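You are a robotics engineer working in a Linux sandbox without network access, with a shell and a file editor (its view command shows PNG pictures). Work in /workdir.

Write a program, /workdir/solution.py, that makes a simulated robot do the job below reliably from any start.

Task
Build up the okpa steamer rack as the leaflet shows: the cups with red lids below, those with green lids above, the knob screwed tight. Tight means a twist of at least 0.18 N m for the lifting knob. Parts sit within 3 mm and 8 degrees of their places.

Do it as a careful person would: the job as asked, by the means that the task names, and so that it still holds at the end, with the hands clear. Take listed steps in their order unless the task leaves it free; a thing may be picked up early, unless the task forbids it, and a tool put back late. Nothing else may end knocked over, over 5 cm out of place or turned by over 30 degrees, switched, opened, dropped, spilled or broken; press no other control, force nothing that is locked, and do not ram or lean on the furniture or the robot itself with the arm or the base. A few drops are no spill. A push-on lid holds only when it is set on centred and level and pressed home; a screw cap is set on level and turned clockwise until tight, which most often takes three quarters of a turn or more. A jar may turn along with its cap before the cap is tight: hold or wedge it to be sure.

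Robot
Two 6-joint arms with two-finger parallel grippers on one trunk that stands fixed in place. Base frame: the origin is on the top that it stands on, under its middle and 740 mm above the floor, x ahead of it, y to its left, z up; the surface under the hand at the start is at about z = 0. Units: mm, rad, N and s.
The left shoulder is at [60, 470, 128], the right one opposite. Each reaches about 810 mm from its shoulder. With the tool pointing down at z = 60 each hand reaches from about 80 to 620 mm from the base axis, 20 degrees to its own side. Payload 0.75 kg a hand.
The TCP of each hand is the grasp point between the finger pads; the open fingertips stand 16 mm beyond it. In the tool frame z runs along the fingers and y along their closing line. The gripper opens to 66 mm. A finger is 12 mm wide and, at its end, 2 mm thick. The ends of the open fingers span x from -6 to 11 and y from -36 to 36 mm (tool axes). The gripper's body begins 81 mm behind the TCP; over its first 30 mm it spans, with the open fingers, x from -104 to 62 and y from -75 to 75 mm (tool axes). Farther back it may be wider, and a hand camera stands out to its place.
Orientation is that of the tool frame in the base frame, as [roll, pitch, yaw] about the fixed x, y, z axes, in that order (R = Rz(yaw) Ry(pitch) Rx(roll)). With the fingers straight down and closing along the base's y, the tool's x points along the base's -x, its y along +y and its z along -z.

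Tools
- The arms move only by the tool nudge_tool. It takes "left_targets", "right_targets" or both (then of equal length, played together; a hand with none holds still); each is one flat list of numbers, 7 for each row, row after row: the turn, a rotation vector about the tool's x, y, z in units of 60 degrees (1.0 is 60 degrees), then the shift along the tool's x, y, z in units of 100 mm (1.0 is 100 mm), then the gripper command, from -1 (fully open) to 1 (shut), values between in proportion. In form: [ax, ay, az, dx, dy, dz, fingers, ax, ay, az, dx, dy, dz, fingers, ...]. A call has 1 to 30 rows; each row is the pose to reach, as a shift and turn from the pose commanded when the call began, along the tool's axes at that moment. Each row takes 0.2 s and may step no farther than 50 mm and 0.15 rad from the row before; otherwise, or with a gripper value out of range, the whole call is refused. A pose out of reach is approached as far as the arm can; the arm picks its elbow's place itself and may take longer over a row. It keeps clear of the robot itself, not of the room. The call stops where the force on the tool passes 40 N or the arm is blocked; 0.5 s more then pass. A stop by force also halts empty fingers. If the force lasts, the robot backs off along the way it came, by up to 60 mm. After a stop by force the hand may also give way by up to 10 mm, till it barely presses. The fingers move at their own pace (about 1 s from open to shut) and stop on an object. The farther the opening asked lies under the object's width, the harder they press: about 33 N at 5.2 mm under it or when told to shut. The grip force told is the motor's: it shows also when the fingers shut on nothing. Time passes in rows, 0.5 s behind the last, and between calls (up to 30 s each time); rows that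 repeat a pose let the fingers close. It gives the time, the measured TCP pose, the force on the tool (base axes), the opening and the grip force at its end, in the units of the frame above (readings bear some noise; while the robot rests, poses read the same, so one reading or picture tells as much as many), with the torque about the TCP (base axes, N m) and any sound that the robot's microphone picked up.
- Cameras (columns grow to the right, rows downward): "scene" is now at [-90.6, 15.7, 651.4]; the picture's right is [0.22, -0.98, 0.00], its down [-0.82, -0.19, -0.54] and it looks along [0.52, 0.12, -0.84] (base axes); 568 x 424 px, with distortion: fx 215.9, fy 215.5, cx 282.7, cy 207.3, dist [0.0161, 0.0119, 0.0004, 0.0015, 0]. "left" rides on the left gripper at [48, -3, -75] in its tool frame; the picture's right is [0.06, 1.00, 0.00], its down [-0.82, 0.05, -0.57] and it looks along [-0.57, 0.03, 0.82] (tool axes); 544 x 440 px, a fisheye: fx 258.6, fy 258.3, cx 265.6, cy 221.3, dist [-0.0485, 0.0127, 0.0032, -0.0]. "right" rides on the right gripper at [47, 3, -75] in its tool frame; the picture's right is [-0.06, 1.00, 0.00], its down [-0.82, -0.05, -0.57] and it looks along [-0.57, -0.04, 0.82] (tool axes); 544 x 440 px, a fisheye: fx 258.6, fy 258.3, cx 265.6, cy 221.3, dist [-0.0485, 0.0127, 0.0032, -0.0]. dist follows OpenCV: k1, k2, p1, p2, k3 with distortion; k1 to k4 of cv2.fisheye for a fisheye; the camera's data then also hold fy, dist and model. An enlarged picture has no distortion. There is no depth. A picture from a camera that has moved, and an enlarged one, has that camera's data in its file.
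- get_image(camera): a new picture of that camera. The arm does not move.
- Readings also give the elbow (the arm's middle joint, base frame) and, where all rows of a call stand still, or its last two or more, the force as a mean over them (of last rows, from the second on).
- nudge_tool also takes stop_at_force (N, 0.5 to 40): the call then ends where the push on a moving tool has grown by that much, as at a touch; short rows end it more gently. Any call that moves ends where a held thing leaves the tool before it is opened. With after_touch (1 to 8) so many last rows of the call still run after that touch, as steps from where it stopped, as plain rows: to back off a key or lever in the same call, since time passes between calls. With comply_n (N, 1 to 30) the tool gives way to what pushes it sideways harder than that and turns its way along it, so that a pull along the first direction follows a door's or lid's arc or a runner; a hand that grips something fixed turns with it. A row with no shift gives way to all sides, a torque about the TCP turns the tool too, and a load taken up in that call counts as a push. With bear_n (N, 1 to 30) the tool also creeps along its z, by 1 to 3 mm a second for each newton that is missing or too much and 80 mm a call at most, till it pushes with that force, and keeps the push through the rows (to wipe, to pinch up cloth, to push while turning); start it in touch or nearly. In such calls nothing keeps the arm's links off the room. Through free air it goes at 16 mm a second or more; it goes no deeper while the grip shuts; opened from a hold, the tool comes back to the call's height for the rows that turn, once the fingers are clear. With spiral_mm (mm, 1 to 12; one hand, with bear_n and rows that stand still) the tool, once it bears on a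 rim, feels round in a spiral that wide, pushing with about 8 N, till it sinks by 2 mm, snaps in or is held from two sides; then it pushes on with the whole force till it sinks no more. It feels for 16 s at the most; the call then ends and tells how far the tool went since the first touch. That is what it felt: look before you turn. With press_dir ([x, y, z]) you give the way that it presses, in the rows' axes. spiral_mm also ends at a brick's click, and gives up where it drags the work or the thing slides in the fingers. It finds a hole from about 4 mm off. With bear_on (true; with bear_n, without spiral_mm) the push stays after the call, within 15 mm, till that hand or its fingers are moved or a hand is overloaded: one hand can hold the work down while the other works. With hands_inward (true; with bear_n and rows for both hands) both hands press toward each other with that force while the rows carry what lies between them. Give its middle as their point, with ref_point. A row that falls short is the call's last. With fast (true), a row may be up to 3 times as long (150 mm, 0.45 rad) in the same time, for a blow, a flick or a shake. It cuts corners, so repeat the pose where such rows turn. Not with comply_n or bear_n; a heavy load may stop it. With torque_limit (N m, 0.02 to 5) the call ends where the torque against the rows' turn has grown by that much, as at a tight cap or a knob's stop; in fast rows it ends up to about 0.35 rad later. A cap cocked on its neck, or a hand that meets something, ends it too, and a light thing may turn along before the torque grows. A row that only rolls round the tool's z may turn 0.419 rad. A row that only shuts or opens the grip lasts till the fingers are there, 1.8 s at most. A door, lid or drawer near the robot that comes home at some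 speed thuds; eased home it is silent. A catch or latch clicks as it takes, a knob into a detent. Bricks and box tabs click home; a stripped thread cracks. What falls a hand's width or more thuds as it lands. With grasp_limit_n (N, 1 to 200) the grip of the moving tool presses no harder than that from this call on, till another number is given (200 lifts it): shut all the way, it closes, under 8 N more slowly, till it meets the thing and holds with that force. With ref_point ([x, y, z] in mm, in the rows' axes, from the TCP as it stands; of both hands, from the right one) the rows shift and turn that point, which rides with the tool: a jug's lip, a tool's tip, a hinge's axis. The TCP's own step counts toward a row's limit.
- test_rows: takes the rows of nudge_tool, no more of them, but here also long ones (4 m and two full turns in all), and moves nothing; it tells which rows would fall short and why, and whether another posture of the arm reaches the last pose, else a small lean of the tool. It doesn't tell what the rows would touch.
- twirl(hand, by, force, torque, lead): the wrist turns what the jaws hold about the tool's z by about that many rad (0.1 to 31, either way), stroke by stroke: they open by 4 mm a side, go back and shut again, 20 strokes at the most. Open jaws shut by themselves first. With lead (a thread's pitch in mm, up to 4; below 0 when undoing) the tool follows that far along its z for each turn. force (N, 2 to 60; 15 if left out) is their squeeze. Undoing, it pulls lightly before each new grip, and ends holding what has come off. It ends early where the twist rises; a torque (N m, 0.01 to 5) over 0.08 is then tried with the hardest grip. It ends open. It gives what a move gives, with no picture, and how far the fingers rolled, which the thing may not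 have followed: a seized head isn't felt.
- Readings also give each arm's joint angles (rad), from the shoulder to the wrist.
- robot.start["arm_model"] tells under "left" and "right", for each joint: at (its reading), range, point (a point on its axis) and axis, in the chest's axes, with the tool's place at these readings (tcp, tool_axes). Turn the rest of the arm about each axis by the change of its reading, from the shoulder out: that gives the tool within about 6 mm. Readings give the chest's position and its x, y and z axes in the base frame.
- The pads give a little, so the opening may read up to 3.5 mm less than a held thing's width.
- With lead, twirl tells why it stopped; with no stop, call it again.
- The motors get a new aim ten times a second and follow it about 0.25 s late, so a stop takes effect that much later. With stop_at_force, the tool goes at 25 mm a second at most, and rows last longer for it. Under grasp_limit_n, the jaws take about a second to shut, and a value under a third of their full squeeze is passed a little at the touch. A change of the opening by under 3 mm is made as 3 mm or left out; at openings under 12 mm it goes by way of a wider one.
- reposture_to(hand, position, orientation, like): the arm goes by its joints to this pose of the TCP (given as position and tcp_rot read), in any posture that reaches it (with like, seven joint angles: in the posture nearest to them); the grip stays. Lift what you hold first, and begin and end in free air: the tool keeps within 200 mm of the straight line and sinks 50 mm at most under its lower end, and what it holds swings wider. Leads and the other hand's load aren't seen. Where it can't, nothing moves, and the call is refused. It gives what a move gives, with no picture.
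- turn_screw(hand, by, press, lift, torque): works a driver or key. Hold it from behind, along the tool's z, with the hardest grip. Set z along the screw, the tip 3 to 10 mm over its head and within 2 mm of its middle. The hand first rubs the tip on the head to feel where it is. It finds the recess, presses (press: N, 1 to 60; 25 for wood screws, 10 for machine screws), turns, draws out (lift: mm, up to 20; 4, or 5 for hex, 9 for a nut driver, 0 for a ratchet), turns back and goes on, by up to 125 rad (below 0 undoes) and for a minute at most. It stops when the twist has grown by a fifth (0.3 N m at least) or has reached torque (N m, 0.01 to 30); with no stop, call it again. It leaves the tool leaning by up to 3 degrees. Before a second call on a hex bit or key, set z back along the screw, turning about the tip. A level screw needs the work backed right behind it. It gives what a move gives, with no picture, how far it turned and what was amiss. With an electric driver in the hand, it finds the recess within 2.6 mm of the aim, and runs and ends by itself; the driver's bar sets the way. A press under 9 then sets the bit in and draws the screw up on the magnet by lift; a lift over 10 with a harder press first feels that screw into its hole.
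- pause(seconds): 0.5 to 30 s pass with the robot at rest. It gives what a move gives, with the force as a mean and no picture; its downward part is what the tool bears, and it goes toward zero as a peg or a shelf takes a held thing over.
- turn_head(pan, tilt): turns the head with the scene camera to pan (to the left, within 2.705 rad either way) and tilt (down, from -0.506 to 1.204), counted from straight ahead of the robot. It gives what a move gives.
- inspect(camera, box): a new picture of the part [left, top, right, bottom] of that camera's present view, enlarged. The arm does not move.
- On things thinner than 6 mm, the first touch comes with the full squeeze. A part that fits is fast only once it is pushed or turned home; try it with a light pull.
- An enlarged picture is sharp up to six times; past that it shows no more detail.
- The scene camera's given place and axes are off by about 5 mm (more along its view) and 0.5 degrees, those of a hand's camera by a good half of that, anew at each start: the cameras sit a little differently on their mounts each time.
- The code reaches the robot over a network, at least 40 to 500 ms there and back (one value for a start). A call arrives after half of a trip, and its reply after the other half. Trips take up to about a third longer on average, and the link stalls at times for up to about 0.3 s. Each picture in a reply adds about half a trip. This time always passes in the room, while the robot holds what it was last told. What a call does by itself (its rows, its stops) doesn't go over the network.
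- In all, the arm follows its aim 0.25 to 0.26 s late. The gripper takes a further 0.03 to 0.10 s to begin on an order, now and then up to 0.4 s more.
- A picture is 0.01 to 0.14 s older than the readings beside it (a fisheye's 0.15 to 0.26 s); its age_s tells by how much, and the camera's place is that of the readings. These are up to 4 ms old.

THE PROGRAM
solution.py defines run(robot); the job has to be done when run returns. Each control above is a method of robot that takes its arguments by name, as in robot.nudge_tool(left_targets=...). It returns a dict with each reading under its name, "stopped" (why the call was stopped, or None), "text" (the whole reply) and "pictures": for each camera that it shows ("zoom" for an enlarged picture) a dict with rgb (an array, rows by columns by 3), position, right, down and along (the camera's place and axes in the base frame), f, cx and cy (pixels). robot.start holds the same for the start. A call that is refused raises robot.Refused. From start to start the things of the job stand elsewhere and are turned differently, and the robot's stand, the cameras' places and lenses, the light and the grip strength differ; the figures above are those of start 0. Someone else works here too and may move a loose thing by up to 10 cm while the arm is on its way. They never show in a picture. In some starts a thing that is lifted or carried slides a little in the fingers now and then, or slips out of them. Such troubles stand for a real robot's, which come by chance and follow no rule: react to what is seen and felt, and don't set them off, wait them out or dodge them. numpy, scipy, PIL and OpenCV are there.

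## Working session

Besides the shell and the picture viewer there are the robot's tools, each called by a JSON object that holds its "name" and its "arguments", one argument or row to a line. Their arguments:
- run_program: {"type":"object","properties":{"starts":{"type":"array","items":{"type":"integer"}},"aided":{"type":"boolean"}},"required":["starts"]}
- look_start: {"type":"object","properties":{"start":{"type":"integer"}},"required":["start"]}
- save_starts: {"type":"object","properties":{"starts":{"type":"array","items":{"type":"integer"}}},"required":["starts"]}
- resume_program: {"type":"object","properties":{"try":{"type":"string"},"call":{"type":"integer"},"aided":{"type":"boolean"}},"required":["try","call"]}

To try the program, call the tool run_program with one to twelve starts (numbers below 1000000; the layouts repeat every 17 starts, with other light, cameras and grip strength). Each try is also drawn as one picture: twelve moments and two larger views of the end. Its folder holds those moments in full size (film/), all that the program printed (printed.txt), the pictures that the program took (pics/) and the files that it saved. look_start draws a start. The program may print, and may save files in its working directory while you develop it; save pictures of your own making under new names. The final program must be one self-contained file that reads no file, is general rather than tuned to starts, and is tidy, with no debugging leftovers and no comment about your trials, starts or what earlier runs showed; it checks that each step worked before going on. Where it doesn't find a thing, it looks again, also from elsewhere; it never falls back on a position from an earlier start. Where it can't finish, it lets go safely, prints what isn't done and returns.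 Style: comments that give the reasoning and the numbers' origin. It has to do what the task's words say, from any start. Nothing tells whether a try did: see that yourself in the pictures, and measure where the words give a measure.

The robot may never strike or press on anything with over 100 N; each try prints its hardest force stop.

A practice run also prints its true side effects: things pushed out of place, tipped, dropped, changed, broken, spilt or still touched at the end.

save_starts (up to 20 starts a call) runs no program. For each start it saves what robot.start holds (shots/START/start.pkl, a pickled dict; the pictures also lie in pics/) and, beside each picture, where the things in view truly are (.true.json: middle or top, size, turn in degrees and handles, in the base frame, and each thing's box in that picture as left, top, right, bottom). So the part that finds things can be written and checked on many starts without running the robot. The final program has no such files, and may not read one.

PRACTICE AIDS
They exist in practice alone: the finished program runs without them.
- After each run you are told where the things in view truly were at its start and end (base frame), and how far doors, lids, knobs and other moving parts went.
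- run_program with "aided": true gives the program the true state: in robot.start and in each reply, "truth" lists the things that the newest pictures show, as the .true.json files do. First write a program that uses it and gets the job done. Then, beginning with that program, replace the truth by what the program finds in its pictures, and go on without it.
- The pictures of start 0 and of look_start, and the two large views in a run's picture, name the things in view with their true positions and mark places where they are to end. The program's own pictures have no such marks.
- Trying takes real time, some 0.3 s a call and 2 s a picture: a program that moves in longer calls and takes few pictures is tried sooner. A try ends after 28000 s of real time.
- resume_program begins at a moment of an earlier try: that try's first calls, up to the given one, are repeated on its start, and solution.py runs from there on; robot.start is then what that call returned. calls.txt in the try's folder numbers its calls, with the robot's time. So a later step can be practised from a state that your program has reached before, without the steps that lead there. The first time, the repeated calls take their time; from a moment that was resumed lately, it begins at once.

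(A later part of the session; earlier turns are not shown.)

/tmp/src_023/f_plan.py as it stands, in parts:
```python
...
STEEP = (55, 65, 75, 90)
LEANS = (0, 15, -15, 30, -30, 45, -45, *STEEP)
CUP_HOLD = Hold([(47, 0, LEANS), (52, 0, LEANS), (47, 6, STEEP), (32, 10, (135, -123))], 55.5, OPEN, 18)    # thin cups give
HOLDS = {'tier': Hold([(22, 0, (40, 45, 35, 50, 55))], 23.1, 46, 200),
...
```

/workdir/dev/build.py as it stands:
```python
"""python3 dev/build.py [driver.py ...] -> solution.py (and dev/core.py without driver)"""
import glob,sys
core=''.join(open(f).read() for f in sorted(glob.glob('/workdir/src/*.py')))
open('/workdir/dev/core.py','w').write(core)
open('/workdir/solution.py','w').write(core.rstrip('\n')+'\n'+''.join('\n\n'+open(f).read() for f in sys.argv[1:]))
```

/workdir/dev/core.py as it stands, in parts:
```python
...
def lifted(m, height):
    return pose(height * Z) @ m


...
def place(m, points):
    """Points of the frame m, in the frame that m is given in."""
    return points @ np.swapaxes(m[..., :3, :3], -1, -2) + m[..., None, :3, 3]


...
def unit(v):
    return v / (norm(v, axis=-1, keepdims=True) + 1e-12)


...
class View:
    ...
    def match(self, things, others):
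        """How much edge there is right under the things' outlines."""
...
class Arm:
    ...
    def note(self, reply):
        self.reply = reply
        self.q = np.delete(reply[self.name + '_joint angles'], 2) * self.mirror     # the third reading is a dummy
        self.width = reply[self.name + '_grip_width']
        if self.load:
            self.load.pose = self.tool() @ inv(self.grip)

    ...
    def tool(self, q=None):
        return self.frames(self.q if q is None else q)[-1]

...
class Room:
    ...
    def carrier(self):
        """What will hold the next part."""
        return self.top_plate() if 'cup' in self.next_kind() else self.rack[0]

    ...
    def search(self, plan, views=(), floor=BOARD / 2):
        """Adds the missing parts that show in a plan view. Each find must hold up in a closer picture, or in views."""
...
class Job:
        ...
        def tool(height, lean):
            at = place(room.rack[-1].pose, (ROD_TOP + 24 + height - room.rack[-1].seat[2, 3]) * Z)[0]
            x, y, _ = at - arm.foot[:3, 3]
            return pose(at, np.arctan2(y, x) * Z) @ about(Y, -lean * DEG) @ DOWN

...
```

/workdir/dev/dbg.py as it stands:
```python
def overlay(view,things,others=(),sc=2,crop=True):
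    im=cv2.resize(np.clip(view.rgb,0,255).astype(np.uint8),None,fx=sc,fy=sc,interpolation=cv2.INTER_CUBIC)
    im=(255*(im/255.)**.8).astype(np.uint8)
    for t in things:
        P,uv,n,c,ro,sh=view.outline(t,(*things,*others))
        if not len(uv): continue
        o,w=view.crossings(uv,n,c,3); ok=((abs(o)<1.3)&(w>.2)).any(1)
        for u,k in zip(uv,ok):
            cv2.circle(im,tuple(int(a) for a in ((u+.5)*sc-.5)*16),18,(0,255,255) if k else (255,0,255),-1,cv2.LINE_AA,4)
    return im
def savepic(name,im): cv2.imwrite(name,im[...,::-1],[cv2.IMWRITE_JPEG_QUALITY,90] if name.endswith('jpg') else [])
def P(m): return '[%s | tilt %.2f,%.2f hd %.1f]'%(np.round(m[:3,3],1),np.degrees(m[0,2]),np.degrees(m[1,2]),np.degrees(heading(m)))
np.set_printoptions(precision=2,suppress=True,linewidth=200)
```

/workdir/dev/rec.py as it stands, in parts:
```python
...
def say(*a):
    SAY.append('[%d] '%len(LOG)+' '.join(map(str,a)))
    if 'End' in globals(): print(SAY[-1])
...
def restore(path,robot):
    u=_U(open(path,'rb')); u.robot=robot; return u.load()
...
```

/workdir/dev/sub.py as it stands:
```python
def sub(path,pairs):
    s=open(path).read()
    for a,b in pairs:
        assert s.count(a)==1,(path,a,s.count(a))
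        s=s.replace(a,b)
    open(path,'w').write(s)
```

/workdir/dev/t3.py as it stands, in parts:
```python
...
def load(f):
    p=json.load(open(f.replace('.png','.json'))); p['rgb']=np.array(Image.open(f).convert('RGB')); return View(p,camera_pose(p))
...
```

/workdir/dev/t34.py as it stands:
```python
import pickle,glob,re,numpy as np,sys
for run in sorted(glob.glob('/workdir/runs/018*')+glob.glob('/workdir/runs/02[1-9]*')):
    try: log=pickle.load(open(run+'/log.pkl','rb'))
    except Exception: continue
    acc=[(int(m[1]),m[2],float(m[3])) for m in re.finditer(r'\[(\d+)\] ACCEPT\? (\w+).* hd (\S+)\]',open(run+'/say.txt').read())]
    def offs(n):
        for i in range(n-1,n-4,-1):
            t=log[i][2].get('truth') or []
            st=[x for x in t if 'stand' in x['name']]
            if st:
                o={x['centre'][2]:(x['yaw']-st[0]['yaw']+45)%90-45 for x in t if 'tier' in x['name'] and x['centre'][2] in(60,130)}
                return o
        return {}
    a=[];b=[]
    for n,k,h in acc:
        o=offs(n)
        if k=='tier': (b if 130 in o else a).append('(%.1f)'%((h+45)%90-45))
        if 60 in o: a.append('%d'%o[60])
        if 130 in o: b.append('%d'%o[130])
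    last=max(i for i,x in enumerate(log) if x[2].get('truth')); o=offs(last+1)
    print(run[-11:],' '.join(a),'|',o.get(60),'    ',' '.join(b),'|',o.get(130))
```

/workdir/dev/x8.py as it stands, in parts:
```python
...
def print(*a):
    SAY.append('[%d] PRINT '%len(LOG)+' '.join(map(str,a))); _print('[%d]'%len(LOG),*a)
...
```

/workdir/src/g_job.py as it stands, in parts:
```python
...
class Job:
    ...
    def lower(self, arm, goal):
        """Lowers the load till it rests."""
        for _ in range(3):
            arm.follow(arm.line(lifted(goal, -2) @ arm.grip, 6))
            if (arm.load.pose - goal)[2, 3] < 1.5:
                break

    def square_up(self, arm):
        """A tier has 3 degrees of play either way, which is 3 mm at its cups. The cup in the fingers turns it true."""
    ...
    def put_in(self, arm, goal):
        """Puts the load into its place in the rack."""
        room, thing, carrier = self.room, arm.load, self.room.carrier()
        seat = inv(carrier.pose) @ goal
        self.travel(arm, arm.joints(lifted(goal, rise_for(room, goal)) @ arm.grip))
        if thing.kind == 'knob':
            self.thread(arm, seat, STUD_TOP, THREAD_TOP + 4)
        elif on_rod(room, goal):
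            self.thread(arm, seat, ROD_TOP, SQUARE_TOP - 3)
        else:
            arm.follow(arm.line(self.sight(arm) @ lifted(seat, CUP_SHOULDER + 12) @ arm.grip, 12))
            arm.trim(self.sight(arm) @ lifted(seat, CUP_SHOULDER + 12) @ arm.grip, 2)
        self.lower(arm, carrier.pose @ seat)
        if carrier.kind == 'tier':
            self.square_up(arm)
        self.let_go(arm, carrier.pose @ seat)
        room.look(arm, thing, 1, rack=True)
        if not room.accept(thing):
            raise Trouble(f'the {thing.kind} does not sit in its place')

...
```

```bash
cd /workdir; python3 dev/t34.py | grep 023; for s in 60 85; do echo == $s; grep "askew\|ACCEPT\|trim" runs/023_start$s/say.txt | sed -E 's/look (.) drift.*stand ([0-9.]+) by.* hd (-?[0-9.]+) askew/\1 \2 hd \3 askew/; s/\| (load|red cup|green cup|tier|sleeve|knob) ([0-9.]+).*/\1 \2/; s/ACCEPT\? (\w+).*/-------- \1/' | awk '/-------- tier/{f=1} f' | head -64; done
```

```text
023_start57 (0.2) 0 0 2 -1 -1 -1 -1 -1 -1 -1 -1 -1 | -1.0      (0.2) 0 0 0 0 -1 -1 | -2.0
023_start58 (0.0) 1 0 0 1 0 0 0 0 0 0 0 0 | 0.0      (0.0) 0 0 1 1 0 0 | 0.0
023_start59 (0.1) 1 0 1 1 -1 -1 -1 -1 -1 -1 -1 -1 | -2.0      (-0.3) 0 0 0 -1 0 0 | 0.0
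023_start60 (0.1) 0 0 -1 0 -2 -2 -2 -2 -2 -2 -2 -2 | -3.0      (-0.3) -1 0 0 0 -3 -3 | -3.0
023_start61 (0.0) -1 0 0 -2 0 0 0 0 0 0 0 0 | 1.0      (0.1) 0 0 0 0 0 0 | 0.0
023_start62 (0.1) -1 0 0 -1 -1 -1 -1 -1 -1 -1 -1 -1 | 0.0      (0.3) 0 0 0 -1 -2 -2 | -2.0
023_start85 (0.1) (0.2) 2 | 3.0      0 | 0.0
== 60
[144] -------- tier
[164] l 0.90 hd 26.8 askew -0.2 true 27 27 load 0.98
[167] l 0.91 hd 26.8 askew 0.1 true 27 27 load 0.98
[170] l 0.88 hd 26.8 askew 0.4 true 27 28 load 0.92
[174] l 0.87 hd 26.7 askew -0.3 true 27 27 red cup 0.95
[174] -------- red
[196] l 0.95 hd 26.7 askew 0.2 true 27 27 load 0.95
[199] l 0.96 hd 26.7 askew 0.2 true 27 27 load 0.97
[202] l 0.96 hd 26.8 askew -0.5 true 27 26 load 0.89
[206] l 0.92 hd 26.8 askew -0.4 true 27 26 red cup 0.87
[206] -------- red
[218] trim 1 [-0.5 -2.1] [-0.2 -0.3  0.2] -> [ 0.2 -0.1] [ 0.3 -0.1 -0.3]
[226] l 0.92 hd 26.9 askew -0.6 true 27 26 load 0.90
[229] l 0.92 hd 26.9 askew -0.8 true 27 26 load 0.90
[232] l 0.85 hd 26.9 askew -1.2 true 27 27 load 0.85
[237] trim 5 [-0.4 -1.2] [0. 0. 0.] -> [0.3 0.7] [ 0.4 -0.1  0.6]
[239] l 0.84 hd 26.9 askew -0.5 true 27 27 load 0.82
[243] l 0.90 hd 26.9 askew -0.0 true 27 27 red cup 0.98
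[243] -------- red
[255] trim 1 [1.6 1.5] [ 0.3 -0.3 -0. ] -> [0.2 0.8] [0.  0.2 0.3]
[263] r 0.92 hd 26.9 askew 0.2 true 27 27 load 0.99
[266] r 0.93 hd 26.9 askew 0.2 true 27 27 load 0.95
[269] r 0.96 hd 26.9 askew 0.9 true 27 28 load 0.85
[271] trim 2 [-0.3 -0.9] [0. 0. 0.] -> [-0.2  0.4] [ 0.3 -0.5  0.2]
[273] r 0.96 hd 26.9 askew -1.5 true 27 25 load 0.88
[276] trim 3 [0.5 1.4] [0. 0. 0.] -> [ 0.3 -0.2] [-0.1 -0.8  1.1]
[278] r 0.96 hd 26.9 askew 0.3 true 27 27 load 0.85
[282] r 0.94 hd 26.8 askew -2.0 true 27 25 red cup 0.99
[282] -------- red
[298] r 0.94 hd 26.8 askew -2.0 true 27 25 load 0.90
[302] r 0.94 hd 26.9 askew -2.0 true 27 25 load 0.95
[306] trim 1 [-0.2  0.9] [ 0.   0.2 -0.1] -> [-0.6 -0.1] [-0.3  0.3 -0.1]
[308] trim 1 [ 0.2 -1. ] [-0.5 -0.  -0. ] -> [0.1 0.1] [-0.1  0.2 -0.1]
[314] r 0.95 hd 26.9 askew -2.0 true 27 25 sleeve 0.93
[314] -------- sleeve
[331] l 0.93 hd 26.9 askew -2.2 true 27 25 load 0.94
[335] l 0.93 hd 27.0 askew -2.2 true 27 25 load 0.92
[340] trim 3 [ 0.7 -0.4] [0.4 0.1 0.4] -> [0.3 0.4] [0.6 0.2 0.5]
[349] l 0.94 hd 27.0 askew -2.1 true 27 26 25 tier 0.96
[349] -------- tier
[365] trim 1 [1.5 0.2] [0.1 0.1 0.1] -> [ 0.7 -0.2] [-0.   0.3  0.1]
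[373] l 0.94 hd 26.9 askew -0.3 true 27 26 25 load 0.99
[376] l 0.93 hd 26.9 askew -0.3 true 27 26 25 load 1.00
[379] l 0.93 hd 26.9 askew -0.4 true 27 26 25 load 1.00
[383] l 0.93 hd 26.9 askew 0.0 true 27 27 25 green cup 1.00
[383] -------- green
[398] trim 1 [ 0.4 -1.5] [0.1 0.1 0.2] -> [-0.6  0.4] [ 0.7  0.1 -0.1]
[406] l 0.93 hd 26.8 askew 0.1 true 27 27 25 load 0.89
[409] l 0.94 hd 26.7 askew 0.1 true 27 27 25 load 0.94
[412] l 0.95 hd 26.7 askew 0.4 true 27 27 25 load 0.91
[416] l 0.91 hd 26.7 askew 0.5 true 27 27 25 green cup 1.00
[416] -------- green
[436] r 0.92 hd 26.8 askew 0.3 true 27 27 25 load 0.96
[439] r 0.93 hd 26.8 askew 0.2 true 27 27 25 load 0.98
[442] r 0.96 hd 26.7 askew 0.0 true 27 27 25 load 0.88
[446] r 0.93 hd 26.9 askew -0.5 true 27 27 25 green cup 0.97
[446] -------- green
[463] r 0.93 hd 26.9 askew -0.5 true 27 27 25 load 0.95
[466] r 0.92 hd 26.9 askew -0.6 true 27 27 25 load 0.95
[469] r 0.97 hd 26.9 askew 0.7 true 27 28 25 load 0.87
[472] trim 3 [-0.2 -0.7] [0. 0. 0.] -> [-0.4 -0.3] [ 0.1 -0.3  0.3]
[474] r 0.96 hd 26.9 askew 0.3 true 27 28 25 load 0.86
[478] r 0.94 hd 26.9 askew -3.5 true 27 24 25 green cup 0.93
[478] -------- green
== 85
[419] -------- tier
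[440] l 0.92 hd 0.3 askew 0.1 true 0 load 0.93
[443] l 0.94 hd 0.3 askew 0.2 true 0 load 0.93
[446] l 0.87 hd 0.2 askew 0.5 true 0 load 0.89
[450] l 0.89 hd 0.3 askew 0.6 true 0 red cup 0.94
[450] -------- red
[468] trim 1 [2.1 0.8] [-0.  -0.8  0.1] -> [ 0.8 -0.9] [-0.5 -0.3  0.1]
[476] l 0.92 hd 0.3 askew 0.4 true 0 load 0.94
[479] l 0.91 hd 0.4 askew 0.3 true 0 load 0.94
[482] l 0.87 hd 0.4 askew -0.0 true 0 load 0.97
[486] l 0.93 hd 0.4 askew -0.5 true 0 red cup 0.94
[486] -------- red
[497] trim 1 [1.3 0.9] [ 0.1 -0.2 -0.3] -> [0.5 0.2] [-0.1  0.4 -0.1]
[505] r 0.93 hd 0.6 askew -0.7 true 0 load 0.96
[508] r 0.92 hd 0.7 askew -1.0 true 0 load 0.96
[511] r 0.91 hd 0.7 askew -1.1 true 0 load 0.87
[513] trim 2 [0.8 0.8] [0. 0. 0.] -> [ 0.3 -0.3] [-0.2  0.2  0.3]
[515] r 0.90 hd 0.7 askew -0.6 true 0 load 0.83
[519] r 0.92 hd 0.7 askew -0.5 true 0 red cup 0.94
[519] -------- red
[787] l 0.89 hd 1.1 askew -0.5 true 0 load 0.97
[790] l 0.93 hd 1.1 askew -0.4 true 0 load 0.90
[793] l 0.93 hd 1.1 askew -1.1 true 0 load 0.90
[798] trim 5 [-0.8  0.8] [0. 0. 0.] -> [-2.1  0.6] [-0.6  0.2  0.3]
[800] l 0.92 hd 1.0 askew -2.0 true 0 load 0.89
[801] trim 1 [-1.4  1.5] [0. 0. 0.] -> [0.2 0.2] [-0.4 -0.4  0.5]
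[803] l 0.93 hd 1.0 askew -0.3 true 0 load 0.87
[807] l 0.90 hd 0.9 askew 1.0 true 0 red cup 0.91
[807] -------- red
[823] l 0.94 hd 0.8 askew 1.2 true 0 load 0.98
[827] l 0.92 hd 0.7 askew 1.2 true 0 load 0.95
[830] trim 3 [1.6 0.1] [ 0.1 -0.2 -0.3] -> [-0.6  0.4] [-0.1  0.4 -0. ]
[832] l 0.94 hd 0.6 askew 1.3 true 0 load 0.94
[834] trim 2 [-0.8  0.4] [-0.2  0.3 -0. ] -> [0.1 0. ] [-0.3 -0.1 -0.3]
[836] l 0.93 hd 0.6 askew 1.4 true 0 load 0.92
[846] l 0.92 hd 0.5 askew 1.5 true 0 sleeve 0.90
[846] -------- sleeve
[863] r 0.92 hd 0.4 askew 1.6 true 0 load 0.97
[867] r 0.92 hd 0.4 askew 1.7 true 0 load 0.96
[870] trim 3 [1.  0.3] [-0.2  0.   0.1] -> [0.4 0. ] [-0.3  0.1  0.3]
[872] r 0.92 hd 0.3 askew 1.7 true 0 load 0.96
[873] trim 1 [ 0.8 -0.3] [-0.3  0.2  0.2] -> [ 0.6 -0.4] [-0.3  0.2  0.3]
[875] r 0.93 hd 0.3 askew 1.7 true 0 load 0.97
[882] r 0.92 hd 0.2 askew 1.6 true 0 load 0.95
[885] r 0.92 hd 0.2 askew 1.6 true 0 load 0.95
[890] trim 5 [ 2.2 -0.7] [0.5 0.8 3. ] -> [ 3.  -0.7] [0.9 1.4 2.9]
[898] r 0.90 hd 0.2 askew 1.8 true 0 tier 0.96
[898] -------- tier
[920] l 0.87 hd 0.4 askew 0.1 true 0 load 0.98
[923] l 0.87 hd 0.4 askew 0.1 true 0 load 1.00
[926] l 0.88 hd 0.3 askew 0.1 true 0 load 0.99
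[930] l 0.84 hd 0.4 askew 0.3 true 0 green cup 1.00
[930] -------- green
[951] l 0.87 hd 0.4 askew 0.5 true 0 load 0.95
[954] l 0.88 hd 0.5 askew 0.4 true 0 load 0.86
[957] l 0.90 hd 0.2 askew 0.5 true 0 load 0.78
[961] l 0.93 hd 0.3 askew 0.8 true 0 green cup 0.79
[961] -------- green
[979] l 0.93 hd 0.4 askew 0.8 true 0 load 0.92
[982] l 0.92 hd 0.3 askew 0.9 true 0 load 0.99
[985] l 0.90 hd 0.1 askew 0.7 true 0 load 0.99
[989] l 0.93 hd 0.1 askew -0.4 true 0 green cup 1.00
[989] -------- green
[1001] trim 1 [1.8 0.6] [-0.2 -0.6 -0.4] -> [1.3 0.3] [-0.2 -0.5 -0.2]
```

```bash
cd /workdir && python3 dev/build.py && cat > dev/t37.py <<'EOF'
from replay import *
import re
rows=[]
for run in sorted(glob.glob('/workdir/runs/023_*')):
    if '85' in run: continue
    L=open(run+'/say.txt').read().split('\n'); log=pickle.load(open(run+'/log.pkl','rb'))
    job=restore(sorted(glob.glob(run+'/cp_*'))[-1],None)
    lean=None; prev=None
    for l in L:
        m=re.search(r'TAKE.* lean (\S+)',l)
        if m: lean=m[1]
        m=re.match(r'\[(\d+)\] look (.).*askew (\S+) .*\| (load|red cup|green cup) ',l)
        if not m: continue
        n,side,a=int(m[1]),m[2],float(m[3])
        if m[4]!='load' and prev:
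            arm=job.room.arms[side=='r']; T=[];F=[]
            for i in (prev[0]-1,n-4,n-3):
                arm.note(log[i][2] if arm.name+'_joint angles' in log[i][2] else next(x[2] for x in log[i::-1] if arm.name+'_joint angles' in x[2])); T.append(arm.tool()); F.append(np.array(arm.reply[arm.name+'_ft_force']))
            st=job.room.rack[0].pose; r=unit((T[0]-st)[:3,3]*(1,1,0)); t=np.cross(Z,r); R=np.array([r,t,Z])
            tips=np.array([[x,y,16] for x in(-6,6) for y in(-28,28)]); tz=place(T[0],tips)[:,2].min(); tz-=47 if tz<90 else 117
            print(run[-2:],n,side,'lean',lean,'askew %.1f -> %.1f  d %.1f'%(prev[1],a,a-prev[1]),'| open moves',R@(T[1]-T[0])[:3,3],'F',R@F[0],'->',R@F[1],'close.t %.1f'%(T[0][:3,1]@t),'tip %.1f'%tz,'up',(R@(T[2]-T[0])[:3,3]).round(0))
        prev=(n,a)
EOF
PYTHONPATH=$PYTHONPATH:dev python3 dev/t37.py | sed -E 's/ +/ /g'
```

```text
57 157 r lean 45 askew 0.6 -> -0.5 d -1.1 | open moves [0.57 0.78 0.12] F [0.62 1.58 8.1 ] -> [0.19 3.32 5.8 ] close.t -1.0 tip 1.7 up [ 1. 1. 85.]
57 199 l lean 45 askew -1.1 -> 2.1 d 3.2 | open moves [ 0.74 0.05 -0.32] F [1.24 0.55 3.7 ] -> [ 0.87 -0.7 1.2 ] close.t -0.9 tip 2.6 up [ 1. 1. 83.]
57 235 r lean 45 askew -0.3 -> -1.2 d -0.9 | open moves [-0.58 0.61 0.95] F [1.12 1.76 6.6 ] -> [2.04 0.7 1.1 ] close.t -0.9 tip 1.4 up [ 0. 3. 85.]
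57 268 l lean 30 askew 0.1 -> -0.7 d -0.8 | open moves [-0.03 0.59 0.12] F [-0.81 -0.45 4.6 ] -> [1.06 4.54 0.3 ] close.t -1.0 tip 1.4 up [-0. 2. 83.]
57 391 l lean 0 askew -0.1 -> 0.1 d 0.2 | open moves [-0.19 -0.34 0. ] F [-2.21 1.54 4.8 ] -> [ 3.06 -1.48 -1.6 ] close.t -0.9 tip 1.7 up [-0. -1. 86.]
57 425 r lean 15 askew -0.3 -> 0.4 d 0.7 | open moves [ 1.84 -1.01 -0.57] F [ 1.22 -0.56 7.3 ] -> [0.67 0.28 6.7 ] close.t -0.0 tip 0.6 up [ 1. -0. 85.]
57 457 l lean 0 askew 0.4 -> 0.4 d 0.0 | open moves [0.13 0.38 0.01] F [-0.86 -2.84 6.2 ] -> [ 1.66 3.91 -1.2 ] close.t -0.7 tip 2.2 up [ 2. -0. 88.]
57 485 r lean 30 askew 0.3 -> -1.3 d -1.6 | open moves [1.44 2.04 0.27] F [1.55 2.17 5.7 ] -> [1.23 4.03 6.2 ] close.t -0.9 tip 1.2 up [ 0. 2. 83.]
58 155 l lean 45 askew 0.4 -> -0.6 d -1.0 | open moves [-0.49 -0.32 -0.51] F [ 0.79 -0.98 4.8 ] -> [ 1.67 -0.15 5.5 ] close.t -0.5 tip 1.4 up [-1. -1. 84.]
58 188 l lean 45 askew -0.6 -> -1.1 d -0.5 | open moves [-0.07 0.07 0.1 ] F [ 1. -0.18 3. ] -> [-0.02 1.3 0.6 ] close.t -0.7 tip 0.6 up [ 0. 1. 87.]
58 217 r lean 30 askew 0.1 -> 0.3 d 0.2 | open moves [-0.2 0.39 0.06] F [-0.87 1.86 5.9 ] -> [ 0.02 -0.76 0.8 ] close.t -1.0 tip 0.6 up [-0. 1. 85.]
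58 265 l lean -45 askew -0.6 -> -0.6 d 0.0 | open moves [-0.94 0.31 -2.39] F [2.18 0.25 4. ] -> [ 0.98 -2.5 2.9 ] close.t 0.7 tip 2.2 up [-1. 0. 85.]
58 386 l lean 15 askew 0.4 -> 0.3 d -0.1 | open moves [ 0. -2.47 0.06] F [-1.15 0.36 9.6 ] -> [-0.94 -1.78 1. ] close.t -1.0 tip -1.8 up [-0. -3. 87.]
58 424 r lean 45 askew 0.4 -> 0.4 d 0.0 | open moves [-0.14 -0.23 -1.34] F [1.07 1.83 4. ] -> [ 0.09 -0.04 0.5 ] close.t -1.0 tip 3.0 up [-0. -1. 84.]
58 465 r lean 15 askew 0.0 -> -0.0 d -0.0 | open moves [-0.21 -0.27 -0.24] F [-2.05 -2.41 5.3 ] -> [-1.75 -2.21 1.2 ] close.t -1.0 tip -1.0 up [-1. 0. 85.]
58 494 l lean -45 askew -0.1 -> -0.3 d -0.2 | open moves [-0.53 0.1 -0.86] F [1.91 0.2 6.1 ] -> [-1.22 1.78 -1.3 ] close.t 0.5 tip 2.5 up [-1. -1. 85.]
59 171 r lean 45 askew -0.7 -> -0.7 d 0.0 | open moves [-0.29 -0.27 0.14] F [-1.76 -0.77 4.7 ] -> [ 1.13 -0.46 0.3 ] close.t -0.9 tip 1.1 up [-1. 1. 87.]
59 220 l lean -15 askew -0.5 -> 0.4 d 0.9 | open moves [ 0.24 -0.64 0.07] F [1.4 0.58 6.6 ] -> [ 0.49 -0.64 0.9 ] close.t 0.7 tip -0.2 up [-1. 0. 87.]
59 252 l lean 30 askew -0.3 -> 1.2 d 1.5 | open moves [-0.71 -0.49 0.69] F [ 2.39 -3.37 13.8 ] -> [-1.12 1.44 0.6 ] close.t -1.0 tip 0.6 up [-0. -1. 82.]
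59 288 r lean 45 askew -0.1 -> -1.4 d -1.3 | open moves [1.78 0.7 0.76] F [ 0.34 -2.35 6.3 ] -> [ 1.81 -0.91 5.2 ] close.t -0.5 tip 0.4 up [ 1. 1. 86.]
59 417 l lean 0 askew 0.2 -> -0.0 d -0.2 | open moves [-0.67 -0.56 0. ] F [-1.39 0.55 8.5 ] -> [ 1.53 -0.59 0.6 ] close.t -1.0 tip -0.1 up [-2. -1. 85.]
59 448 r lean 45 askew -0.4 -> -0.4 d 0.0 | open moves [-0.26 -0.24 -1.06] F [-4.03 1.06 4.8 ] -> [-0.72 0.03 3.2 ] close.t -0.7 tip 2.4 up [ 1. -1. 86.]
59 482 r lean 45 askew -0.4 -> -1.6 d -1.2 | open moves [ 4.99 -0.74 -0.17] F [-0.89 11.19 11.1 ] -> [-0.84 1.36 6.6 ] close.t -0.5 tip 2.0 up [ 4. -0. 83.]
59 518 l lean 65 askew -0.3 -> -0.0 d 0.3 | open moves [-0.78 0.05 -0.88] F [2.39 2.27 3.7 ] -> [0.79 0.22 1.5 ] close.t -1.0 tip 3.9 up [-1. -2. 85.]
60 174 l lean 45 askew 0.4 -> -0.3 d -0.7 | open moves [-0.51 -0.07 -0.85] F [ 1.25 -1.79 6.4 ] -> [-3.62 -1.77 -0.1 ] close.t -0.3 tip 0.7 up [-1. 0. 84.]
60 206 l lean 30 askew -0.5 -> -0.4 d 0.1 | open moves [ 0.28 0.6 -0.49] F [ 0.37 -1.77 5.6 ] -> [-0.44 0.07 2.8 ] close.t -0.9 tip 2.0 up [ 2. 0. 84.]
60 243 l lean -15 askew -0.5 -> -0.0 d 0.5 | open moves [ 0.16 -0.36 0.03] F [-1.18 4.24 9. ] -> [ 0.68 -2.93 -1.6 ] close.t 0.7 tip -1.3 up [-0. -1. 85.]
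60 282 r lean 45 askew 0.3 -> -2.0 d -2.3 | open moves [ 4.15 0.16 -0.06] F [-1.47 -1.63 7.9 ] -> [1.16 2.58 6.6 ] close.t -0.5 tip -0.2 up [ 4. 1. 85.]
60 383 l lean 0 askew -0.4 -> 0.0 d 0.4 | open moves [ 0.35 0.42 -1.4 ] F [-0.85 -0.6 6.7 ] -> [ 0.09 -0.6 2.9 ] close.t 0.7 tip -0.1 up [ 1. 1. 86.]
60 416 l lean 0 askew 0.4 -> 0.5 d 0.1 | open moves [-0.02 0. -1.45] F [-1.78 2.78 10.5 ] -> [-0.45 2.91 5. ] close.t -0.7 tip 0.0 up [-0. -0. 85.]
60 446 r lean 45 askew 0.0 -> -0.5 d -0.5 | open moves [-0.3 -0.06 -1.08] F [-0.45 1.43 4.8 ] -> [-1.3 1.79 2.6 ] close.t -0.5 tip 2.0 up [-2. -0. 84.]
60 478 r lean 45 askew 0.3 -> -3.5 d -3.8 | open moves [ 1.92 -0.63 0.01] F [-1.03 -2.18 5.2 ] -> [-1.2 -4.42 3.6 ] close.t -0.5 tip 0.6 up [ 1. -1. 84.]
61 178 r lean 45 askew 0.3 -> 1.0 d 0.7 | open moves [-0.25 1.17 0.23] F [ 0.75 -1.74 4.4 ] -> [1.37 0.42 4.8 ] close.t -0.7 tip 0.5 up [-0. 1. 86.]
61 233 l lean 45 askew 0.4 -> 0.5 d 0.1 | open moves [-0.19 -1.79 -0.7 ] F [-0.76 1.6 5.8 ] -> [-0.97 0.48 7.4 ] close.t -1.0 tip 1.1 up [-0. -2. 87.]
61 265 r lean 30 askew 0.3 -> -1.1 d -1.4 | open moves [-0.12 0.31 -0.91] F [ 1.46 -2.85 3.6 ] -> [-0.66 -0.32 4.2 ] close.t -1.0 tip 2.1 up [-1. -1. 87.]
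61 303 l lean -15 askew -0.7 -> -0.4 d 0.3 | open moves [ 0.72 0.59 -1.63] F [1.6 2.29 5.1 ] -> [-0.08 -2.83 4.1 ] close.t 0.7 tip -1.6 up [-0. 0. 88.]
61 409 r lean 0 askew -0.4 -> -0.2 d 0.2 | open moves [ 0.56 -0.26 -2.02] F [ 0.42 -0.04 5.2 ] -> [-0.94 -0.12 3.1 ] close.t -1.0 tip 0.8 up [ 1. -0. 87.]
61 439 l lean 15 askew 0.3 -> 0.0 d -0.3 | open moves [ 0.65 0.11 -3.16] F [0.02 0.42 4.8 ] -> [ 4.52 -1.83 0.1 ] close.t -0.9 tip 1.1 up [-0. -0. 82.]
61 496 l lean 45 askew -0.1 -> 0.3 d 0.4 | open moves [ 0.15 -1.08 -1.04] F [ 0.71 -0.97 4. ] -> [ 0.98 -1.13 3.8 ] close.t -1.0 tip 2.1 up [ 1. -2. 86.]
61 530 r lean 15 askew 0.1 -> 0.3 d 0.2 | open moves [ 2.45 -3.01 -0.15] F [-0.49 2.09 7.2 ] -> [ 2.21 -6.68 5.5 ] close.t 0.9 tip -0.0 up [ 2. -2. 86.]
62 160 r lean 45 askew 0.5 -> 0.6 d 0.1 | open moves [ 0.36 1.98 -0.62] F [-0.41 -2.43 8. ] -> [4.66 0.49 6.6 ] close.t -0.7 tip 2.6 up [-1. 1. 86.]
62 192 l lean -15 askew -0.0 -> 0.1 d 0.1 | open moves [-0. -0.15 -1.28] F [-1.34 0.8 2. ] -> [ 1.2 -1.27 1.1 ] close.t 0.7 tip 1.3 up [ 0. -2. 87.]
62 220 l lean -15 askew -0.4 -> -0.2 d 0.2 | open moves [-0.06 -0.29 -1.07] F [ 0.18 -1.83 8.8 ] -> [-0.44 0.06 2.6 ] close.t 0.7 tip -0.6 up [-1. -0. 86.]
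62 247 l lean 55 askew -0.4 -> -0.3 d 0.1 | open moves [-0.55 -0.24 -2.08] F [2.96 0.91 4.9 ] -> [ 2.23 -0.47 3.2 ] close.t -0.5 tip 2.7 up [-1. -0. 86.]
62 375 l lean 0 askew 0.4 -> 0.8 d 0.4 | open moves [ 0.25 0.49 -2.79] F [-0.22 -0.29 6.4 ] -> [1.48 1.24 1.3 ] close.t 0.9 tip 0.3 up [ 1. 0. 84.]
62 408 l lean 0 askew 0.1 -> 0.4 d 0.3 | open moves [-0.5 -1.15 -0.87] F [5.36 5.02 6.2 ] -> [2.04 1.44 2.7 ] close.t -0.9 tip -0.9 up [ 0. -1. 87.]
62 441 l lean 0 askew 0.7 -> 0.2 d -0.5 | open moves [ 0.17 -2.91 -1.1 ] F [-1.52 4.98 7.7 ] -> [-1.9 1.11 1.6 ] close.t -0.7 tip 0.9 up [-1. -4. 86.]
62 477 r lean 45 askew -0.2 -> -1.7 d -1.5 | open moves [ 4.21 -0.87 -0.68] F [-1.53 2.25 6.1 ] -> [0.78 5.99 7.2 ] close.t -0.4 tip 2.2 up [ 5. -0. 83.]
```

```bash
cd /workdir && PYTHONPATH=$PYTHONPATH:dev python3 - <<'EOF'
from sub import sub
sub('src/f_plan.py',[("[(47, 0, LEANS), (52, 0, LEANS), (47, 6, STEEP)","[(49, 0, LEANS), (52, 0, LEANS), (47, 6, STEEP)")])
sub('src/g_job.py',[
("""        self.lower(arm, carrier.pose @ seat)
        if carrier.kind == 'tier':
            self.square_up(arm)
""","""        if carrier.kind == 'tier':
            self.lower(arm, carrier.pose @ lifted(seat, 3))     # pressed down, the opening fingers would land on the tier and drag it
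            self.square_up(arm)
        else:
            self.lower(arm, carrier.pose @ seat)
""")])
EOF
grep -v "dip\|trim\|look [lr]" runs/023_start85/say.txt | cut -c1-230 | sed -n '14,60p' | grep -v width; python3 dev/build.py dev/dbg.py dev/rec.py dev/x8.py; cp -r src /tmp/src_024
```

```text
[381] SEEN missing ['red cup', 'knob'] sightings [7, 7] t(394,480,23) t(418,-270,22) s(329,156,78) r(254,-217,33) r(103,296,22) r(221,525,33) g(103,-60,25) g(193,435,33) g(231,-296,34) g(461,319,34) s(458,160,24)
[381] TAKE tier left cost 3.7 at [[394.9 480.2   8.4] | tilt -0.03,-0.13 hd 85.4] lean 45 t 370 real 887 cpu 200
[419] ACCEPT? tier 0.93 [[-0.5 -0.3 -0.4] | tilt -0.16,-0.11 hd 0.1]
[424] TAKE red cup left cost 3.6 at [[103.5 296.7  -3.3] | tilt -0.25,-0.24 hd -135.6] lean -15 t 527 real 984 cpu 206
[450] ACCEPT? red cup 0.94 [[ 1.   0.8 -0.8] | tilt -0.65,0.28 hd 165.0]
[458] TAKE red cup left cost 4.0 at [[221.9 525.1   7.7] | tilt -0.40,-0.32 hd -141.5] lean -15 t 557 real 1060 cpu 210
[486] ACCEPT? red cup 0.94 [[-0.4  0.6 -0.9] | tilt -0.49,0.07 hd 150.0]
[486] TAKE red cup right cost 5.6 at [[ 254.1 -217.3    8.1] | tilt -0.07,-0.10 hd -122.3] lean 55 t 472 real 1143 cpu 214
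[519] ACCEPT? red cup 0.94 [[1.2 0.6 0.3] | tilt -0.27,0.11 hd 165.0]
[519] PRINT Looking again: no red cup is to be seen.
[726] SEEN missing ['red cup'] sightings [7, 7] t(418,-270,22) s(329,156,78) g(103,-60,25) g(193,435,33) g(231,-296,33) g(461,319,34) s(458,160,24) k(148,26,16 t179)
[726] TAKE red cup right cost 15.3 at [[293.9   8.7  46.8] | tilt -1.18,0.19 hd -9.0] lean -123 t 863 real 1764 cpu 378
[748] TAKE red cup right cost 3.6 at [[  88.2 -184.5   18.8] | tilt 55.58,0.68 hd 0.7] lean 45 t 904 real 1820 cpu 383
[770] TAKE red cup left cost 3.2 at [[217.6  51.2  -0.3] | tilt -0.31,-0.05 hd -170.4] lean 15 t 757 real 1868 cpu 385
[807] ACCEPT? red cup 0.91 [[0.9 0.6 0. ] | tilt -0.42,0.47 hd -150.0]
[807] TAKE sleeve left cost 3.3 at [[458.9 160.4   4. ] | tilt -0.11,-0.31 hd -109.7] lean 15 t 976 real 1975 cpu 392
[846] ACCEPT? sleeve 0.90 [[ 0.7  0.  -0.1] | tilt -0.41,0.02 hd -120.0]
[846] TAKE tier right cost 6.6 at [[ 418.1 -270.     7.9] | tilt -0.05,-0.03 hd 78.7] lean 45 t 940 real 2070 cpu 397
[898] ACCEPT? tier 0.96 [[-0.3 -0.2 -0.1] | tilt 0.02,0.09 hd -179.8]
[902] TAKE green cup left cost 1.7 at [[461.1 319.3   8.3] | tilt -0.18,-0.27 hd -122.8] lean 0 t 1025 real 2218 cpu 407
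[930] ACCEPT? green cup 1.00 [[-1.   0.3 -1.6] | tilt -0.16,-0.25 hd 30.0]
[934] TAKE green cup left cost 3.4 at [[104.1 -60.6  -0.3] | tilt -1.23,-0.62 hd -153.3] lean 30 t 1116 real 2315 cpu 414
[961] ACCEPT? green cup 0.79 [[-0.3 -0.6  0.1] | tilt 0.44,-0.30 hd 45.0]
[963] TAKE green cup left cost 3.9 at [[193.5 436.    7.3] | tilt -0.18,-0.21 hd -131.6] lean -15 t 1150 real 2408 cpu 422
[989] ACCEPT? green cup 1.00 [[-0.4 -0.4 -0.7] | tilt 0.66,0.26 hd 135.0]
[990] TAKE green cup right cost 5.7 at [[ 231.8 -296.3    8.2] | tilt -0.27,0.03 hd 174.3] lean 55 t 1090 real 2496 cpu 428
[1019] ACCEPT? green cup 0.97 [[-0.  -0.7  0.5] | tilt 0.53,0.01 hd -45.0]
[1019] TAKE knob right cost 9.3 at [[148.4  26.3  30.3] | tilt 0.14,0.24 hd -121.2] lean -130 t 1218 real 2570 cpu 437
[1042] TAKE knob right cost 8.2 at [[ 126.4 -139.2   15.1] | tilt -57.30,0.20 hd -0.2] lean 55 t 1249 real 2635 cpu 440
[1083] ACCEPT? knob 0.89 [[-0.4  0.3 -0.2] | tilt 0.02,-0.16 hd 75.2]
[1096] roll 4.6 went 4.59 {'torque_limit': 0.12} False [[330.7 157.4 166.8] | tilt -0.19,0.09 hd 4.7] 34.4 [-1.6, -0.9, 4.8] [([340.0, 151.0, 80.0], 90.0), ([340.0, 151.0, 164.0], 82.0)]
[1100] roll 4.6 went 4.59 {'torque_limit': 0.12} False [[332.6 157.2 166.1] | tilt 0.01,0.04 hd 4.8] 33.7 [-0.8, 0.4, -0.1] [([340.0, 150.0, 80.0], 90.0), ([340.0, 150.0, 164.0], -175.0)]
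```

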